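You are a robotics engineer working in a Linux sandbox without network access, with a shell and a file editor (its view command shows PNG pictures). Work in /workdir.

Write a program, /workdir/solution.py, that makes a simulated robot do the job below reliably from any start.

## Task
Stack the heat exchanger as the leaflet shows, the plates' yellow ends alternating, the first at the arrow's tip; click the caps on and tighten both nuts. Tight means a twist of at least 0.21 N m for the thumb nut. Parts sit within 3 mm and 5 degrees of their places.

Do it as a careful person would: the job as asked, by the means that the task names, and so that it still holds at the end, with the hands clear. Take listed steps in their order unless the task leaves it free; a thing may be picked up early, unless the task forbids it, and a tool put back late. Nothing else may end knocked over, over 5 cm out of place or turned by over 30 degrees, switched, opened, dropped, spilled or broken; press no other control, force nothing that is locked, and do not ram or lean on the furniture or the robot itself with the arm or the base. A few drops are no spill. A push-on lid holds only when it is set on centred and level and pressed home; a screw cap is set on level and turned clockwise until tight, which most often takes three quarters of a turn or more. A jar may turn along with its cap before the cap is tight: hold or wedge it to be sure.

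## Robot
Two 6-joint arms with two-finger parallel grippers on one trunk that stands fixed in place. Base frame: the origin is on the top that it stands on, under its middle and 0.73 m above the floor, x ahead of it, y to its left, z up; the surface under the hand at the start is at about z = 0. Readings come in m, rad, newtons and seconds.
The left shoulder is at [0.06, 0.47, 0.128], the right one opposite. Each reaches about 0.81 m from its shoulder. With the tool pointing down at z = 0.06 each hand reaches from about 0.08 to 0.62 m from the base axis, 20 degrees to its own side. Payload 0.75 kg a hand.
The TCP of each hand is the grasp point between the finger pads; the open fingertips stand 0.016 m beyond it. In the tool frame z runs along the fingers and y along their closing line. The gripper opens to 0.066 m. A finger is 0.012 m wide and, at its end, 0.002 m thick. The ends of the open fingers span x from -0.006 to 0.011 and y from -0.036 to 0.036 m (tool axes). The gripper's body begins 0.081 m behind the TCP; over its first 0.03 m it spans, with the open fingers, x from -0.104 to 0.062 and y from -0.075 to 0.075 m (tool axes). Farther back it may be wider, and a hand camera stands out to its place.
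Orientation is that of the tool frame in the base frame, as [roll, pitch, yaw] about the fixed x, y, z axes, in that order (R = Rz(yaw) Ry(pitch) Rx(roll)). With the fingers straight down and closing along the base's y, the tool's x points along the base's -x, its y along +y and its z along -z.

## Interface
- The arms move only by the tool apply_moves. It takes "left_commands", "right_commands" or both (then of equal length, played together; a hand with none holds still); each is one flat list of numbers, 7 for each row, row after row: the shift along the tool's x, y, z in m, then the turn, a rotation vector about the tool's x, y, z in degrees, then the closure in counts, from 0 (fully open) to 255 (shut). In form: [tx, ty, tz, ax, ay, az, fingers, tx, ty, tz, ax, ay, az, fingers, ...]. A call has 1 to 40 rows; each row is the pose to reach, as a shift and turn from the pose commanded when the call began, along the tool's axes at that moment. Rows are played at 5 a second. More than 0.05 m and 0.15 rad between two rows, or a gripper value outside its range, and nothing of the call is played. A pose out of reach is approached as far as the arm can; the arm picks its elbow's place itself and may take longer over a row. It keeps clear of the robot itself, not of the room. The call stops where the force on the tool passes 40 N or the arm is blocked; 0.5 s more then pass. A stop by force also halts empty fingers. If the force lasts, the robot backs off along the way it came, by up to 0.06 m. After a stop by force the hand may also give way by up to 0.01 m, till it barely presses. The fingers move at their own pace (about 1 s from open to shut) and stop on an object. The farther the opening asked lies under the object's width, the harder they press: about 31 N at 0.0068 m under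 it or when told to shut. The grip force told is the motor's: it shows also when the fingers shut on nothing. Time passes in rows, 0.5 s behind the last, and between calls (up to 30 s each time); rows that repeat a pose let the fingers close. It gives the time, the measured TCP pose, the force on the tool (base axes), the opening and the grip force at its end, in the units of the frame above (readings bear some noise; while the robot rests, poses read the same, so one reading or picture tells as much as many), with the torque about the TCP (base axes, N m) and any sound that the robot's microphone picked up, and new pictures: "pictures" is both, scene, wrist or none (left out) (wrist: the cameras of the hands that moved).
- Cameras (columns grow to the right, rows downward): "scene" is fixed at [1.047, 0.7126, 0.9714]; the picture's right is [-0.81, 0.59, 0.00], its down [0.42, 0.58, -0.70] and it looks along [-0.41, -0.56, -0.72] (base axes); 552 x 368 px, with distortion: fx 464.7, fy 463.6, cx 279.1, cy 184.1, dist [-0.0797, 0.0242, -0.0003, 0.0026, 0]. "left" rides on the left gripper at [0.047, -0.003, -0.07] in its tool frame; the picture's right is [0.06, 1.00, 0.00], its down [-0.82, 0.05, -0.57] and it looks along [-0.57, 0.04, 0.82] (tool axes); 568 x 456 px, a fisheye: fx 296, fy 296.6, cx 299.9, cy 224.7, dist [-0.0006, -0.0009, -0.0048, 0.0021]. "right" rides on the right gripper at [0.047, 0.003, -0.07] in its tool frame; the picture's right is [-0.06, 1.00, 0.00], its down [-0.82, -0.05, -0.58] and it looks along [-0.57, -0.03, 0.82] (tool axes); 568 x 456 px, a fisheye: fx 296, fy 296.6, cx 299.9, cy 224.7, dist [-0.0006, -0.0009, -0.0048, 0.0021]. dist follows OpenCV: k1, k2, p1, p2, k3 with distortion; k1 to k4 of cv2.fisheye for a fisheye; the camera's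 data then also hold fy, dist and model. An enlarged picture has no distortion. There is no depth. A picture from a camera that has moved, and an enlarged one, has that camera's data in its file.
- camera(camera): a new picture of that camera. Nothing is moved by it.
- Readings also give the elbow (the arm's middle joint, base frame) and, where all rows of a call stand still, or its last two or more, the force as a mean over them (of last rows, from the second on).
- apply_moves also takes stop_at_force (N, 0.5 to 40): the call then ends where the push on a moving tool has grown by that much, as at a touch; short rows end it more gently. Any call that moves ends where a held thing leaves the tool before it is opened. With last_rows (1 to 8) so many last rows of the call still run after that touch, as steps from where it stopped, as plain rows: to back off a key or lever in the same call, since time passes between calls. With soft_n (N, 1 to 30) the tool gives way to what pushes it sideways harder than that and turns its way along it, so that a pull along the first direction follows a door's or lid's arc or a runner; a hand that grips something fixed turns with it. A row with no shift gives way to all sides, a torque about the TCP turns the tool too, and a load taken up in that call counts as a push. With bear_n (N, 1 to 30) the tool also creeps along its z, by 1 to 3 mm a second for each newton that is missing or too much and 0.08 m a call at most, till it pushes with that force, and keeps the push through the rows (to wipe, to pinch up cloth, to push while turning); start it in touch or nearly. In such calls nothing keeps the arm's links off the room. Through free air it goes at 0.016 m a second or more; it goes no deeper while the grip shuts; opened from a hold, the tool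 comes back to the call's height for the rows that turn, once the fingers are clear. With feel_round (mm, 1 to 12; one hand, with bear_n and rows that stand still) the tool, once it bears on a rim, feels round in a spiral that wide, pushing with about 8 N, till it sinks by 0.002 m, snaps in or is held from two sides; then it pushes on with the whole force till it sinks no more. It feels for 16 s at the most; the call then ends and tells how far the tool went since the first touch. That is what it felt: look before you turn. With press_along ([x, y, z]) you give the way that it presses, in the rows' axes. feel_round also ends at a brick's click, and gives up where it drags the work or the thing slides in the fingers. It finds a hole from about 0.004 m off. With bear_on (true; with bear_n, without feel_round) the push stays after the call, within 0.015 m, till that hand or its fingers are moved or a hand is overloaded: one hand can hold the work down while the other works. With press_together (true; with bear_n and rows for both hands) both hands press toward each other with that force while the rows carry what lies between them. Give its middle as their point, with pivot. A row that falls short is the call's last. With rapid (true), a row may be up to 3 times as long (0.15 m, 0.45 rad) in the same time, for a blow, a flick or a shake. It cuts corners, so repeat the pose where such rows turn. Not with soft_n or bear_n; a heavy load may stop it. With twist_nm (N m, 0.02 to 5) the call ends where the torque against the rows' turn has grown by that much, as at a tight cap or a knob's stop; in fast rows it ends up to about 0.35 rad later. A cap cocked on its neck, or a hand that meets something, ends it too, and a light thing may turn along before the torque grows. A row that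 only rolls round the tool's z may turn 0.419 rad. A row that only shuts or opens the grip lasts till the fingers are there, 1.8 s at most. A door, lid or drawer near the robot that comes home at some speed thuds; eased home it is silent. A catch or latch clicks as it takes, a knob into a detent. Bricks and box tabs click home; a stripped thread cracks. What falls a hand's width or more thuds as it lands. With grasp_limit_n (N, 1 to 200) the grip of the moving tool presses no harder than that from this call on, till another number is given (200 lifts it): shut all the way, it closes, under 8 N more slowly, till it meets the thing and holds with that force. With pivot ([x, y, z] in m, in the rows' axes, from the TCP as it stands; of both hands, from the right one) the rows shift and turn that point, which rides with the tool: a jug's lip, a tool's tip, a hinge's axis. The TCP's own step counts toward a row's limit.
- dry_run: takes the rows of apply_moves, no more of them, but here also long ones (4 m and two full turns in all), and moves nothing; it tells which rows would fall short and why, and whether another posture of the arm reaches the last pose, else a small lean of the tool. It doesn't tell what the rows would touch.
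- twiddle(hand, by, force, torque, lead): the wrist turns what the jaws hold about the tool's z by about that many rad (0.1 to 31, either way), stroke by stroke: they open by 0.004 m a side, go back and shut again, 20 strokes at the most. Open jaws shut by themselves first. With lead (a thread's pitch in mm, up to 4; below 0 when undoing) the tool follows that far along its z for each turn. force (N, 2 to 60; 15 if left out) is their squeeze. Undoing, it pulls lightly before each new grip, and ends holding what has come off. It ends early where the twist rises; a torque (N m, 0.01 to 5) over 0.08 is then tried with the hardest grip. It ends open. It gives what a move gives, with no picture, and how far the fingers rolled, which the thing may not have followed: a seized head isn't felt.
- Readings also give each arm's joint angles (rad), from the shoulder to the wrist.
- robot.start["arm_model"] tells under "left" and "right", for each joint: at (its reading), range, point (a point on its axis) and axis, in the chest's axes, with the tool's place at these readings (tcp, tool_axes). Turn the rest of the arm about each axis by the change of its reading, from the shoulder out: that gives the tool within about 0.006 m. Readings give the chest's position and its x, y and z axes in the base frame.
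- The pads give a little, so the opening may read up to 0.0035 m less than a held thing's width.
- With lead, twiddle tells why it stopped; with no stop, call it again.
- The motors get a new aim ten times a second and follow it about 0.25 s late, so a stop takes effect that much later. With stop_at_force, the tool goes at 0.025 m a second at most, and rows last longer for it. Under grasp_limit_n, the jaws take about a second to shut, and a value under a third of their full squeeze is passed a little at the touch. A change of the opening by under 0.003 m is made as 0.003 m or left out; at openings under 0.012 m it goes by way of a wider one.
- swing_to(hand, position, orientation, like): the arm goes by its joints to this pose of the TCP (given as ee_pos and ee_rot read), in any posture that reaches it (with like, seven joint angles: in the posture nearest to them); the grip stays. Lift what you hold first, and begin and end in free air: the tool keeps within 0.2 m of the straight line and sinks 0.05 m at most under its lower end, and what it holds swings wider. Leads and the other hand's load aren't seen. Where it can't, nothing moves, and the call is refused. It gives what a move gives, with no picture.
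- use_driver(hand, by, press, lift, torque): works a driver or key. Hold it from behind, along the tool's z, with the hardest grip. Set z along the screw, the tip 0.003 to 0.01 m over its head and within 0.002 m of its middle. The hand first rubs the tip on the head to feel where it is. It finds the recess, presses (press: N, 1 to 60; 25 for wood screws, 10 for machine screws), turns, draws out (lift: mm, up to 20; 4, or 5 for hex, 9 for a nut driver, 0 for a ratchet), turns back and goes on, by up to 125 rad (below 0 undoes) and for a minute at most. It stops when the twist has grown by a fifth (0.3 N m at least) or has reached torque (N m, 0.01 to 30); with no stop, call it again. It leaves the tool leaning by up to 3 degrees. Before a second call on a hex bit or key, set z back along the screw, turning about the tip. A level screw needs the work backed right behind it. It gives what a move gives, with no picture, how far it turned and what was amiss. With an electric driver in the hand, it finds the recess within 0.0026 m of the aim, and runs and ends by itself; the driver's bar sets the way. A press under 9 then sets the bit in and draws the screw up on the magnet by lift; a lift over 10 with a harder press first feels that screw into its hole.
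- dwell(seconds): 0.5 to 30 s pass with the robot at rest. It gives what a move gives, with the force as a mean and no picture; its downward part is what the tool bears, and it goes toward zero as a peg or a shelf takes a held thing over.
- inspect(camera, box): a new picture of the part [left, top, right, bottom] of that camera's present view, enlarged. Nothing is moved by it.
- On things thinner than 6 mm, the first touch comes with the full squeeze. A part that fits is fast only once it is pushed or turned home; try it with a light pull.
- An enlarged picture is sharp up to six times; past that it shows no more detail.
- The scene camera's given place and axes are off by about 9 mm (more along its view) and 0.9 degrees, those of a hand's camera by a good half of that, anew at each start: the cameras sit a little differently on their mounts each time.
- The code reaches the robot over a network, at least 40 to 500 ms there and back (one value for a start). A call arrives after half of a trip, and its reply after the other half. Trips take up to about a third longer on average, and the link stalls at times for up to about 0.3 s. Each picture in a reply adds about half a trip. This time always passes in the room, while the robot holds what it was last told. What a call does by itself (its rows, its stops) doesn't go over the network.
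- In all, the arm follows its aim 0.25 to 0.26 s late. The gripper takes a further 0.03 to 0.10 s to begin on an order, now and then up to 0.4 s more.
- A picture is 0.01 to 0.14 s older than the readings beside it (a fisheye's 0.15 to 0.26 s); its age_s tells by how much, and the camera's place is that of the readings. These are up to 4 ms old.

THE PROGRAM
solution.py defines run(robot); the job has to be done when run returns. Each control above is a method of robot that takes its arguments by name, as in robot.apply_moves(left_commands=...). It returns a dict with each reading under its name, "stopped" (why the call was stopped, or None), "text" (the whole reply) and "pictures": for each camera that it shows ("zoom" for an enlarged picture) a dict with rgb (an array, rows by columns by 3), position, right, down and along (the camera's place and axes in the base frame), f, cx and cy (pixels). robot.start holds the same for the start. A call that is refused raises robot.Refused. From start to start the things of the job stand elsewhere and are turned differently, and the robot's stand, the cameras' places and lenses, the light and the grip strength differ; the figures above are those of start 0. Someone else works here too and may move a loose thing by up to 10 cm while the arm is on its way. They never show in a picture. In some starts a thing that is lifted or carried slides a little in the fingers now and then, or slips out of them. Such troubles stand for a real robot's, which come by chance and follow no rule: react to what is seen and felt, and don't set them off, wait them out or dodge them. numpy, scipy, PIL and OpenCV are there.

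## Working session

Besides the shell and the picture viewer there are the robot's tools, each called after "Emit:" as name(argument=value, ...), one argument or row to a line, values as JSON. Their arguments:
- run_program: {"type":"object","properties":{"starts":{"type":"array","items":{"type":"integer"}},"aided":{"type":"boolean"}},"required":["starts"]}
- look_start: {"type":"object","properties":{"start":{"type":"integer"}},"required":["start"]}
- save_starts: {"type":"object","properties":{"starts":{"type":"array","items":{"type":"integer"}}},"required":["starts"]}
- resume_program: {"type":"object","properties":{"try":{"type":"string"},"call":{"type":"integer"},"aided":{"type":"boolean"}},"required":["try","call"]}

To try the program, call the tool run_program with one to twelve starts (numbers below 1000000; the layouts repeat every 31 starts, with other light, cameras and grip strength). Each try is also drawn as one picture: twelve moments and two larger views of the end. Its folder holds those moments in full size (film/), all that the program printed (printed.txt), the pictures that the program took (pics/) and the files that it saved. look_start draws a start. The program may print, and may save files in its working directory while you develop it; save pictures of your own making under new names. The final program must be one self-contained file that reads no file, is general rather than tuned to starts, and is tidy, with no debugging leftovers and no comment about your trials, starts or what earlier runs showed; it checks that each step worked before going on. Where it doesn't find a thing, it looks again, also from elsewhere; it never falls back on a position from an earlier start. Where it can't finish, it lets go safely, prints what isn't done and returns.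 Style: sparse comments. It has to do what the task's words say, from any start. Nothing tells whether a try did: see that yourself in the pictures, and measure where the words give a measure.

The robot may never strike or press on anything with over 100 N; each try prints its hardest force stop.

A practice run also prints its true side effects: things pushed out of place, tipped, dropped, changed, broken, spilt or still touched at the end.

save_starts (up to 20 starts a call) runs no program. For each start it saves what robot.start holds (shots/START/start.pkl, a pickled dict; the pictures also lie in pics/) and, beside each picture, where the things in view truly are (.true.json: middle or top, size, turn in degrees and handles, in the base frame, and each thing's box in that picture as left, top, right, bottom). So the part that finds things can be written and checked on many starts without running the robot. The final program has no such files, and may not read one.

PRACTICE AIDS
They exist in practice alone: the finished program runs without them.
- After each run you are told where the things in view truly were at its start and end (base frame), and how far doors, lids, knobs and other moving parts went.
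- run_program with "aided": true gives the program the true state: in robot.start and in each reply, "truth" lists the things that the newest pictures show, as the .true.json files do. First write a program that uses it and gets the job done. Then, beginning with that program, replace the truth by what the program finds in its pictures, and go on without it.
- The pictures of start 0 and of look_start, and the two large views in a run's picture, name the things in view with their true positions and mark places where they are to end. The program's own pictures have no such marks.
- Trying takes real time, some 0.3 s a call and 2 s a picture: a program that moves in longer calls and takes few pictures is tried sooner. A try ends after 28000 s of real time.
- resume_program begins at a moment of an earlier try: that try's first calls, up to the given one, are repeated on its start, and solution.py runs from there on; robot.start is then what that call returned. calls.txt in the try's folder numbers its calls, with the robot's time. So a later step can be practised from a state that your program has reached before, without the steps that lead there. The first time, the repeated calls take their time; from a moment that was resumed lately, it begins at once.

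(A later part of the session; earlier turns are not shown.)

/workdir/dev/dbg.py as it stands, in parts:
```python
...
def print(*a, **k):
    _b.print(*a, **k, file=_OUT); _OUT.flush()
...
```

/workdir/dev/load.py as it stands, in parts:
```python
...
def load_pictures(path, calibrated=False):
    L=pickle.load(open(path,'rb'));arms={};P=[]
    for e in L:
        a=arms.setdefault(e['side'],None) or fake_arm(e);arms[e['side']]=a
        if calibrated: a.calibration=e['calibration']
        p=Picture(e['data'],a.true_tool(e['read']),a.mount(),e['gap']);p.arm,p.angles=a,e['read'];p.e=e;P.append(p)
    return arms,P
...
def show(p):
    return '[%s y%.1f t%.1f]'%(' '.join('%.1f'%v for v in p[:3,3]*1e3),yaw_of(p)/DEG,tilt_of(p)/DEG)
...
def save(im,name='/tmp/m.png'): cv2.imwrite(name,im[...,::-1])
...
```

```bash
cd /workdir && cat dev/e7.py; grep -n -B8 -A3 "left the tool" runs/026_start6/out.txt | cut -c1-250 | head -40; grep -n "## state" runs/019_start*/out.txt | head -20; ls -la runs/019_start5/
```

```text
def run(robot):
    import traceback
    job=Job(_Counter(robot))
    try:
        t=_time.time();job.survey();print('survey',_time.time()-t,_time.process_time());save_state(job,'survey')
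        for k in range(9):
            t=_time.time();job.stack_plate(k);print('took',_time.time()-t,_time.process_time());save_state(job,f'p{k}')
        job.stack_cover();save_state(job,'cover')
        cover=job.fitted[-1]
        arm=job.arms[0]
        cover.pose=arm.look().locate(COVER,cover.pose).pose;print('cover',show(cover.pose))
        seats=[level(carry(cover.pose,p+CAP.height*Z)) for p in PORTS]
        for s in seats: print(show(s));job.best_grip(CAP,s,25*MM)
        seat=seats[0];grip=job.best_grip(CAP,seat,25*MM);arm=grip.arm
        held=job.pick(grip);save_state(job,'cap_held')
        above=raised(seat,NOZZLE_HEIGHT+6*MM)
        arm.travel(raised(above,10*MM)@inverse(held),job.obstacles(),carry(held,CAP.cloud))
        held=job.in_hand(arm,CAP,held)
        p=arm.look();p.screens=[(CAP.solid,p.tool@held)];s=p.fit(cover_outline,cover.pose,np.r_[3 * MM, 3 * MM, 0.7 * MM, 0.15 * DEG, 0.15 * DEG, 0.3 * DEG],2.5*MM)
        print('cover now',difference(cover.pose,s.pose)*1e3,s.score,s.share)
        c=s.pose@inverse(cover.pose);seat=c@seat;above=c@above
        arm.move(above@inverse(held));arm.settle(above@inverse(held),.5*MM,held[None,:3,3])
        arm.look(seat[:3,3],.04)
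        arm.move(raised(seat,14*MM)@inverse(held),speed=.02,learn=False)
        for k in range(25):
            arm.play([raised(arm.command,-1.5*MM)]*2)
            print(k,'cap',((arm.tool@held)[:3,3]-seat[:3,3])*1e3,'cmd-z %.1f'%((arm.command[2,3]-arm.forward(arm.angles)[2,3])*1e3),'F',arm.force,'gap',arm.gap)
            if k%4==3: job.in_hand(arm,CAP,held)
            if arm.force[2]>28: break
    except Exception: print(traceback.format_exc()); _b.print(traceback.format_exc()[-200:])
    debug_save()
runs/019_start3/out.txt:27:## state survey at call 54 t=176.2
runs/019_start3/out.txt:39:## state p0 at call 76 t=223.0
runs/019_start3/out.txt:51:## state p1 at call 102 t=272.0
runs/019_start3/out.txt:63:## state p2 at call 123 t=313.4
runs/019_start3/out.txt:75:## state p3 at call 145 t=358.2
runs/019_start3/out.txt:87:## state p4 at call 166 t=399.9
runs/019_start3/out.txt:99:## state p5 at call 192 t=461.3
runs/019_start3/out.txt:111:## state p6 at call 214 t=508.1
runs/019_start3/out.txt:122:## state p7 at call 236 t=564.6
runs/019_start5/out.txt:27:## state survey at call 54 t=156.9
runs/019_start5/out.txt:39:## state p0 at call 75 t=194.9
runs/019_start5/out.txt:51:## state p1 at call 96 t=230.8
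runs/019_start5/out.txt:64:## state p2 at call 119 t=270.8
runs/019_start5/out.txt:76:## state p3 at call 139 t=305.5
runs/019_start5/out.txt:89:## state p4 at call 164 t=344.9
runs/019_start5/out.txt:101:## state p5 at call 188 t=395.3
runs/019_start5/out.txt:113:## state p6 at call 210 t=433.2
runs/019_start5/out.txt:124:## state p7 at call 234 t=484.8
runs/019_start5/out.txt:135:## state p8 at call 253 t=520.7
runs/019_start5/out.txt:145:## state cover at call 275 t=550.9
total 99936
drwxr-xr-x  4 agent agent     4096 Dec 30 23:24 .
drwxr-xr-x 38 agent agent     4096 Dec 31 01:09 ..
-rw-r--r--  1 agent agent     7059 Jan  1  1970 calls.txt
drwxr-xr-x  2 agent agent     4096 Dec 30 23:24 film
-rw-r--r--  1 agent agent  1550697 Jan  1  1970 film.png
-rw-r--r--  1 agent agent 81869049 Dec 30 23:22 log.pkl
-rw-r--r--  1 agent agent    12917 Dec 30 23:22 out.txt
drwxr-xr-x  2 agent agent    12288 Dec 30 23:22 pics
-rw-r--r--  1 agent agent        0 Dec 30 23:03 printed.txt
-rw-r--r--  1 agent agent    59348 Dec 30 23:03 solution.py
-rw-r--r--  1 agent agent  1564515 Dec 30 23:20 state_cap_held.pkl
-rw-r--r--  1 agent agent  1564679 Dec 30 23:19 state_cover.pkl
-rw-r--r--  1 agent agent  1564344 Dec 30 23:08 state_p0.pkl
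-rw-r--r--  1 agent agent  1564351 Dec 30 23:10 state_p1.pkl
-rw-r--r--  1 agent agent  1564519 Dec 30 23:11 state_p2.pkl
-rw-r--r--  1 agent agent  1564513 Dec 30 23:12 state_p3.pkl
-rw-r--r--  1 agent agent  1564679 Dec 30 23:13 state_p4.pkl
-rw-r--r--  1 agent agent  1564685 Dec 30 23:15 state_p5.pkl
-rw-r--r--  1 agent agent  1564683 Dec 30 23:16 state_p6.pkl
-rw-r--r--  1 agent agent  1564673 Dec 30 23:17 state_p7.pkl
-rw-r--r--  1 agent agent  1564682 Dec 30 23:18 state_p8.pkl
-rw-r--r--  1 agent agent  1564329 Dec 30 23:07 state_survey.pkl
```

```bash
cd /workdir && grep -n -B12 -A3 "left the tool" runs/024_start6/out.txt runs/025_start6/out.txt runs/013_start0/out.txt | cut -c1-260 | head -90; tail -8 runs/025_start6/calls.txt | cut -c1-250; tail -8 runs/024_start6/calls.txt | cut -c1-250; tail -4 runs/013_start0/calls.txt | cut -c1-250; df -h /workdir | tail -1; du -sh runs
```

```text
runs/024_start6/out.txt-11-   before grip [615.6 -329.0 26.4 y-90.0 t0.2] -> [615.2 -329.0 26.6 y-90.0 t0.2] s0.72 v1.00
runs/024_start6/out.txt-12-   gripped gap 27.9 force [ 4.45 -0.24 -0.38] off [-0.7 -0.3 -0.9 -2.8  0.3 -1.2]
runs/024_start6/out.txt-13-   in hand [-0.4  0.  -1.1 -0.   0.3  0. ] s0.77 v0.90 bite 11.5 gap 27.7 force [ 1.89  3.96 -1.12]
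runs/024_start6/out.txt-14-   hover [[-0.2, 0.7, 7.5]]
runs/024_start6/out.txt-15-   in hand [-0.   0.   0.4 -0.   0.8 -0. ] s0.68 v0.90 bite 11.9 gap 27.7 force [0.78 1.36 1.28]
runs/024_start6/out.txt-16-   entered [[0.7, -0.9, -9.0]]
runs/024_start6/out.txt-17-nut [416.6 98.1 118.9 y-150.0 t0.2] 0.6666666666666666
runs/024_start6/out.txt-18-## state nuts_on at call 465 t=875.1
runs/024_start6/out.txt-19-nut [416.0 -41.9 118.3 y-75.0 t0.1] 0.9583333333333334
runs/024_start6/out.txt-20-0 t 889.5 gap 28.3 28.3 twist 0.00 0.06 q5 2.39 [-0.93  0.24 -5.63] [3.4 5.1 2.8] 12.4
runs/024_start6/out.txt-21-   back twist -0.03 [ 0.45 -0.39  1.16]
runs/024_start6/out.txt-22-nut [415.8 -41.8 117.4 y-172.7 t0.4] 0.875
runs/024_start6/out.txt:23:   reply: stopped in row 15 (right hand): the held thing left the tool; the commanded pose is now the measured one
runs/024_start6/out.txt-24-1 t 902.0 gap 27.7 0.0 twist 0.08 0.02 q5 1.64 [ 1.04  0.37 11.06] [-2.3 -2.4 -1.7] 0.0
runs/024_start6/out.txt-25-relaxed -0.01 [ 2.9  3.6 -0.5]
runs/024_start6/out.txt-26-  fine q5 1.642 cmd 1.652 twist -0.02 [ 0.4  0.1 -2.1]
--
runs/025_start6/out.txt-1-nut: right cost 15 [554.7 -328.4 25.1 y15.0 t0.0] lean 8 to [416.0 -41.5 119.2 y-75.0 t0.0]
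runs/025_start6/out.txt-2-   new nut [615.5 -329.3 25.7 y0.0 t0.1] s0.76
runs/025_start6/out.txt-3-   before grip [553.1 -329.0 25.9 y15.0 t0.1] -> [552.9 -328.7 26.0 y15.0 t0.1] s0.83 v1.00
runs/025_start6/out.txt-4-   gripped gap 27.4 force [-1.06  0.05  6.38] off [ 0.5 -0.   1.1 -0.  -1.2  0.5]
runs/025_start6/out.txt-5-   in hand [-0.6  0.2  0.6  0.  -0.6 -0. ] s0.78 v0.83 bite 14.1 gap 27.4 force [4.81 5.52 0.76]
runs/025_start6/out.txt-6-   hover [[0.1, -0.6, 6.2]]
runs/025_start6/out.txt-7-   in hand [ 0.1 -0.  -0.2  0.  -1.3  0. ] s0.90 v0.83 bite 13.9 gap 27.4 force [ 4.36  5.33 -0.52]
runs/025_start6/out.txt-8-   entered [[-0.2, -0.4, -3.5]]
runs/025_start6/out.txt-9-nut [415.3 -41.0 118.1 y-75.0 t0.1] 0.7222222222222222
runs/025_start6/out.txt-10-nut: right cost 43 [615.5 -329.3 25.7 y-90.0 t0.1] lean 40 to [416.9 98.5 119.2 y-150.0 t0.0]
runs/025_start6/out.txt-11-   before grip [615.5 -329.0 26.3 y-90.0 t0.1] -> [615.1 -329.2 26.2 y-90.0 t0.0] s0.65 v1.00
runs/025_start6/out.txt-12-   gripped gap 27.9 force [-1.16 -0.58  2.33] off [ 0.1  0.4 -0.5  2.5 -1.9  1.3]
runs/025_start6/out.txt:13:   reply: stopped in row 9 (right hand): the held thing left the tool; the commanded pose is now the measured one
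runs/025_start6/out.txt-14-Traceback (most recent call last):
runs/025_start6/out.txt-15-  File "solution.py", line 1311, in run
runs/025_start6/out.txt-16-    job.bring(arm,NUT,raised(touching,13*MM));job.enter(arm,NUT,touching,8*MM)
runs/025_start6/out.txt-17-    ~~~~~~~~~^^^^^^^^^^^^^^^^^^^^^^^^^^^^^^^^
runs/025_start6/out.txt-18-  File "solution.py", line 1129, in bring
runs/025_start6/out.txt-19-    arm.travel(arm.within_reach(pose @ inverse(self.held)), self.obstacles(), carry(self.held, kind.cloud))
runs/025_start6/out.txt-20-    ~~~~~~~~~~^^^^^^^^^^^^^^^^^^^^^^^^^^^^^^^^^^^^^^^^^^^^^^^^^^^^^^^^^^^^^^^^^^^^^^^^^^^^^^^^^^^^^^^^^^^^^
runs/025_start6/out.txt-21-  File "solution.py", line 751, in travel
runs/025_start6/out.txt-22-    self.follow(straight(self.tool, route[0]) + route[1:] + straight(route[-1], goal))
runs/025_start6/out.txt-23-    ~~~~~~~~~~~^^^^^^^^^^^^^^^^^^^^^^^^^^^^^^^^^^^^^^^^^^^^^^^^^^^^^^^^^^^^^^^^^^^^^^^
runs/025_start6/out.txt-24-  File "solution.py", line 676, in follow
runs/025_start6/out.txt-25-    self.play(commands + commands[-1:] * 2)
runs/025_start6/out.txt-26-    ~~~~~~~~~^^^^^^^^^^^^^^^^^^^^^^^^^^^^^^
runs/025_start6/out.txt-27-  File "solution.py", line 664, in play
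runs/025_start6/out.txt-28-    raise Trouble(f"the {self.side} arm was stopped: {self.reply['stopped']}")
runs/025_start6/out.txt:29:<run_path>.Trouble: the right arm was stopped: stopped in row 9 (right hand): the held thing left the tool; the commanded pose is now the measured one
runs/025_start6/out.txt-30-
--
runs/013_start0/out.txt-3-   reply: right joints allow a turn about the tool's z of: [3.491, -2.443]
runs/013_start0/out.txt-4-   reply: right joints allow a turn about the tool's z of: [5.061, -0.873]
runs/013_start0/out.txt-5-   reply: right joints allow a turn about the tool's z of: [5.061, -0.873]
runs/013_start0/out.txt-6-   before grip [422.9 -217.4 24.7 y-0.5 t0.4] -> [422.4 -217.4 24.7 y-0.5 t0.4] s1.00 v1.00
runs/013_start0/out.txt-7-   reply: right joints allow a turn about the tool's z of: [5.061, -1.047]
runs/013_start0/out.txt-8-   reply: right joints allow a turn about the tool's z of: [5.061, -1.047]
runs/013_start0/out.txt-9-   reply: right joints allow a turn about the tool's z of: [5.061, -0.873]
runs/013_start0/out.txt-10-   reply: right joints allow a turn about the tool's z of: [5.061, -0.873]
runs/013_start0/out.txt-11-   gripped gap 53.1 force [1.36 1.42 1.69]
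runs/013_start0/out.txt-12-   reply: right joints allow a turn about the tool's z of: [5.061, -0.873]
runs/013_start0/out.txt-13-   in hand [ 0.1  0.1 -0.5 -1.8 -2.2  3.5] s1.00 v1.00 gap 53.1 force [ 0.24 -0.08 -2.99]
runs/013_start0/out.txt-14-   reply: right joints allow a turn about the tool's z of: [2.443, -3.491]
runs/013_start0/out.txt:15:   reply: right joints allow a turn about the tool's z of: [2.443, -3.491] / stopped in row 1 (right hand): the held thing left the tool; the commanded pose is now the measured one
runs/013_start0/out.txt-16-Traceback (most recent call last):
runs/013_start0/out.txt-17-  File "solution.py", line 1126, in run
runs/013_start0/out.txt-18-    t=_time.time();job.stack_plate(k);print('took',_time.time()-t);save_state(job,f'p{k}')
--
runs/013_start0/out.txt-24-    correction = self.correct_by_base(arm, kind, held, above)
runs/013_start0/out.txt-25-  File "solution.py", line 1027, in correct_by_base
runs/013_start0/out.txt-26-    arm.travel(aside @ raised(above, 6 * MM) @ inverse(held), self.obstacles(), carry(held, kind.cloud))
runs/013_start0/out.txt-27-    ~~~~~~~~~~^^^^^^^^^^^^^^^^^^^^^^^^^^^^^^^^^^^^^^^^^^^^^^^^^^^^^^^^^^^^^^^^^^^^^^^^^^^^^^^^^^^^^^^^^^
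runs/013_start0/out.txt-28-  File "solution.py", line 686, in travel
runs/013_start0/out.txt-29-    self.follow(straight(self.tool, route[0]) + route[1:] + straight(route[-1], goal))
runs/013_start0/out.txt-30-    ~~~~~~~~~~~^^^^^^^^^^^^^^^^^^^^^^^^^^^^^^^^^^^^^^^^^^^^^^^^^^^^^^^^^^^^^^^^^^^^^^^
runs/013_start0/out.txt-31-  File "solution.py", line 633, in follow
runs/013_start0/out.txt-32-    self.play(commands + commands[-1:] * 2)
runs/013_start0/out.txt-33-    ~~~~~~~~~^^^^^^^^^^^^^^^^^^^^^^^^^^^^^^
runs/013_start0/out.txt-34-  File "solution.py", line 621, in play
runs/013_start0/out.txt-35-    raise Trouble(f"the {self.side} arm was stopped: {self.reply['stopped']}")
runs/013_start0/out.txt:36:<run_path>.Trouble: the right arm was stopped: stopped in row 1 (right hand): the held thing left the tool; the commanded pose is now the measured one
runs/013_start0/out.txt-37-
447 843.3 s apply_moves
448 843.4 s camera
449 845.3 s apply_moves
450 845.4 s inspect
451 847.5 s apply_moves
452 849.0 s apply_moves
453 850.4 s apply_moves
454 853.6 s apply_moves
632 1104.8 s apply_moves
633 1105.8 s apply_moves
634 1106.8 s apply_moves
635 1107.5 s apply_moves
636 1108.9 s apply_moves
637 1110.2 s apply_moves
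638 1111.0 s swing_to
639 1111.1 s inspect
264 507.2 s apply_moves
265 507.3 s camera
266 515.4 s apply_moves
267 516.3 s apply_moves
/dev/vda        252G  2.9G   79G   4% /
1.5G	runs
```

```bash
cd /workdir && cat dev/t8.py dev/mont.py; grep -n "" runs/022_start6/out.txt | sed -n 55,100p | cut -c1-200; cat > /tmp/a.py <<'E'
exec(open('/workdir/dev/load.py').read())
arms,P=load_pictures('/workdir/runs/022_start6/log.pkl',True)
print(len(P))
for i,p in enumerate(P): print(i,p.arm.side,p.fisheye,p.rgb.shape,show(p.tool),round(p.gap*1e3,1))
E
python3 /tmp/a.py | tail -28
```

```text
exec(open('/workdir/dev/load.py').read())
for run in sys.argv[1:]:
    L=pickle.load(open(f'/workdir/runs/{run}/log.pkl','rb'))
    arms,P=load_pictures(f'/workdir/runs/{run}/log.pkl')
    for e in L[22:]: arms[e['side']].calibration=e['calibration']
    job=offline_job(f'/workdir/runs/{run}/state_survey.pkl');P=P[:22]
    for p in P: repose(p)
    out=[]
    for k in (CAP,SLEEVE,NUT,COVER):
        S=[s for p in P for s in job.loose_in(p,k)]
        out+=['%s x%d s%.2f'%(k.name,len(g),np.median([S[i].score for i in g]))+('' if len(g)>1 else show(S[g[0]].pose)) for g in groups([s.pose for s in S],10*MM)]
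    print(run,' | '.join(out))
import sys
from PIL import Image, ImageDraw
def mont(files,out,cols=2,scale=1.0):
    ims=[Image.open(f).convert('RGB') for f in files]
    ims=[i.resize((int(i.width*scale),int(i.height*scale)),Image.LANCZOS) for i in ims]
    w=max(i.width for i in ims);h=max(i.height for i in ims)
    rows=(len(ims)+cols-1)//cols
    W=Image.new('RGB',(w*cols,h*rows))
    d=ImageDraw.Draw(W)
    for k,i in enumerate(ims):
        W.paste(i,(w*(k%cols),h*(k//cols))); d.text((w*(k%cols)+3,h*(k//cols)+3),files[k].split('/')[-1],fill=(255,0,255))
    W.save(out)
if __name__=='__main__':
    mont(sys.argv[3:],'/tmp/m.png',int(sys.argv[1]),float(sys.argv[2]))
55:## state caps at call 381 t=722.7
56:sleeve: right cost 16 [556.3 -268.0 36.5 y-15.0 t0.1] lean 8 to [416.0 -41.5 97.2 y-75.0 t0.0]
57:   before grip [553.6 -268.7 36.4 y-15.0 t0.3] -> [554.1 -268.3 37.4 y-15.0 t0.2] s0.86 v1.00
58:   gripped gap 16.5 force [ 5.67  2.15 -0.26] off [-0.9 -0.3 -2.2 -2.3 -0.7 -1.8]
59:   in hand [ 0.5  0.  -2.9  6.  16.7 -0. ] s0.74 v0.55 bite 11.9 gap 16.5 force [5.88 6.24 1.5 ]
60:   hover [[-0.6, 0.3, 7.5]]
61:   in hand [ 0.  -0.  -0.1 -2.8  3.9  0. ] s0.95 v0.55 bite 11.8 gap 16.5 force [4.26 4.76 0.68]
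62:   entered [[-0.8, -0.5, -6.4]]
63:   in hand [   1.2   -0.1   -3.1    2.9 -223.7    0.3] s0.74 v0.65 bite 9.4 gap 16.5 force [1.   0.49 1.62]
64:   placed None None
65:sleeve: right cost 50 [553.9 -213.0 37.4 y120.0 t0.3] lean 36 to [416.9 98.5 97.2 y-135.0 t0.0]
66:   before grip [554.5 -214.2 37.4 y120.0 t0.3] -> [554.5 -214.0 37.6 y120.0 t0.4] s0.91 v1.00
67:   gripped gap 16.7 force [ 2.76  2.24 -0.18] off [ 1.2  1.  -0.5  0.2  0.3  4.4]
68:   in hand [ 0.7  0.1  0.3 11.3 -4.1  0.1] s0.88 v0.63 bite 15.0 gap 16.7 force [-2.66 -5.44 -0.68]
69:   hover [[0.7, -0.2, 5.8]]
70:   in hand [-0.  -0.  -0.1  1.3  0.8  0. ] s0.86 v0.63 bite 15.0 gap 16.7 force [0.41 0.85 1.31]
71:   entered [[0.4, -0.9, -9.6]]
72:   in hand [  0.    0.   -0.3 -13.5  38.9  -0. ] s0.88 v0.71 bite 14.6 gap 16.7 force [-0.32  0.36  1.44]
73:   placed [ 0.4  1.1  0.  -2.6 10.5 -0. ] 0.7916666666666666
74:## state sleeves at call 426 t=801.1
75:nut: right cost 18 [554.7 -328.4 25.1 y15.0 t0.0] lean 0 to [416.0 -41.5 126.2 y45.0 t0.0]
76:Traceback (most recent call last):
77:  File "solution.py", line 1264, in run
78:    job.pick(grip);touching=arm.aim_off@raised(grip.seat,2*MM)
79:    ~~~~~~~~^^^^^^
80:  File "solution.py", line 1067, in pick
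81:    raise Trouble(f"the {kind.name} is no longer where it was")
82:<run_path>.Trouble: the nut is no longer where it was
83:
7 left False (568, 568, 3) [391.5 -6.7 119.4 y-15.0 t168.0] 20.3
8 left False (568, 568, 3) [393.0 -5.1 94.1 y-14.7 t168.3] 20.3
9 left False (568, 568, 3) [392.7 -5.9 121.2 y-14.5 t167.2] 30.4
10 left True (456, 568, 3) [618.3 379.1 76.6 y164.8 t179.9] 34.4
11 left False (568, 568, 3) [619.4 375.7 54.4 y165.2 t179.1] 34.4
12 left True (456, 568, 3) [434.7 63.8 126.5 y149.9 t179.4] 19.9
13 left False (568, 568, 3) [434.7 63.8 126.5 y149.9 t179.4] 19.9
14 left False (568, 568, 3) [433.6 63.7 104.9 y149.5 t179.0] 19.9
15 left False (568, 568, 3) [433.9 65.2 126.9 y149.7 t178.3] 30.0
16 left True (456, 568, 3) [614.3 330.7 79.1 y-90.2 t172.0] 34.0
17 left False (568, 568, 3) [610.4 328.5 43.5 y-89.9 t172.0] 34.0
18 left True (456, 568, 3) [394.7 59.9 123.7 y29.9 t172.0] 20.3
19 left False (568, 568, 3) [394.7 59.9 123.7 y29.9 t172.0] 20.3
20 left False (568, 568, 3) [396.0 62.7 96.8 y29.8 t169.0] 20.3
21 left False (568, 568, 3) [395.4 61.5 126.5 y29.3 t168.8] 30.4
22 right True (456, 568, 3) [562.4 -270.1 83.3 y165.3 t172.3] 29.8
23 right False (568, 568, 3) [559.9 -269.5 56.1 y165.2 t172.1] 29.8
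24 right False (568, 568, 3) [417.1 -46.6 155.5 y105.2 t171.9] 16.5
25 right False (568, 568, 3) [416.4 -48.1 138.0 y105.0 t172.8] 16.5
26 right False (568, 568, 3) [417.0 -48.4 102.5 y105.1 t173.2] 16.5
27 right False (568, 568, 3) [416.2 -49.3 128.9 y105.0 t173.6] 26.4
28 right True (456, 568, 3) [544.5 -203.7 74.5 y-59.6 t143.9] 30.6
29 right False (568, 568, 3) [545.0 -206.7 53.7 y-60.4 t143.9] 30.6
30 right False (568, 568, 3) [408.7 88.9 149.0 y45.0 t144.9] 16.7
31 right False (568, 568, 3) [408.3 90.0 129.1 y44.7 t144.0] 16.7
32 right False (568, 568, 3) [408.9 89.9 95.9 y44.7 t144.0] 16.7
33 right False (568, 568, 3) [408.3 89.8 129.5 y45.0 t144.6] 26.8
34 right True (456, 568, 3) [554.2 -330.9 72.2 y-165.2 t179.9] 40.9
```

```bash
cd /workdir && cat > /tmp/a.py <<'E'
exec(open('/workdir/dev/load.py').read())
arms,P=load_pictures('/workdir/runs/022_start6/log.pkl',True)
arms,Q=load_pictures('/workdir/runs/027_start6/log.pkl',True)
ims=[P[i].rgb for i in (23,25,26,27,32,33)]+[q.rgb for q in Q if not q.fisheye][:12]
ims=[cv2.resize(i,(300,300),interpolation=cv2.INTER_AREA) for i in ims]
while len(ims)%6: ims.append(ims[0]*0)
save(np.vstack([np.hstack(ims[i:i+6]) for i in range(0,len(ims),6)]))
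E
python3 /tmp/a.py
```

```text
(no output)
```

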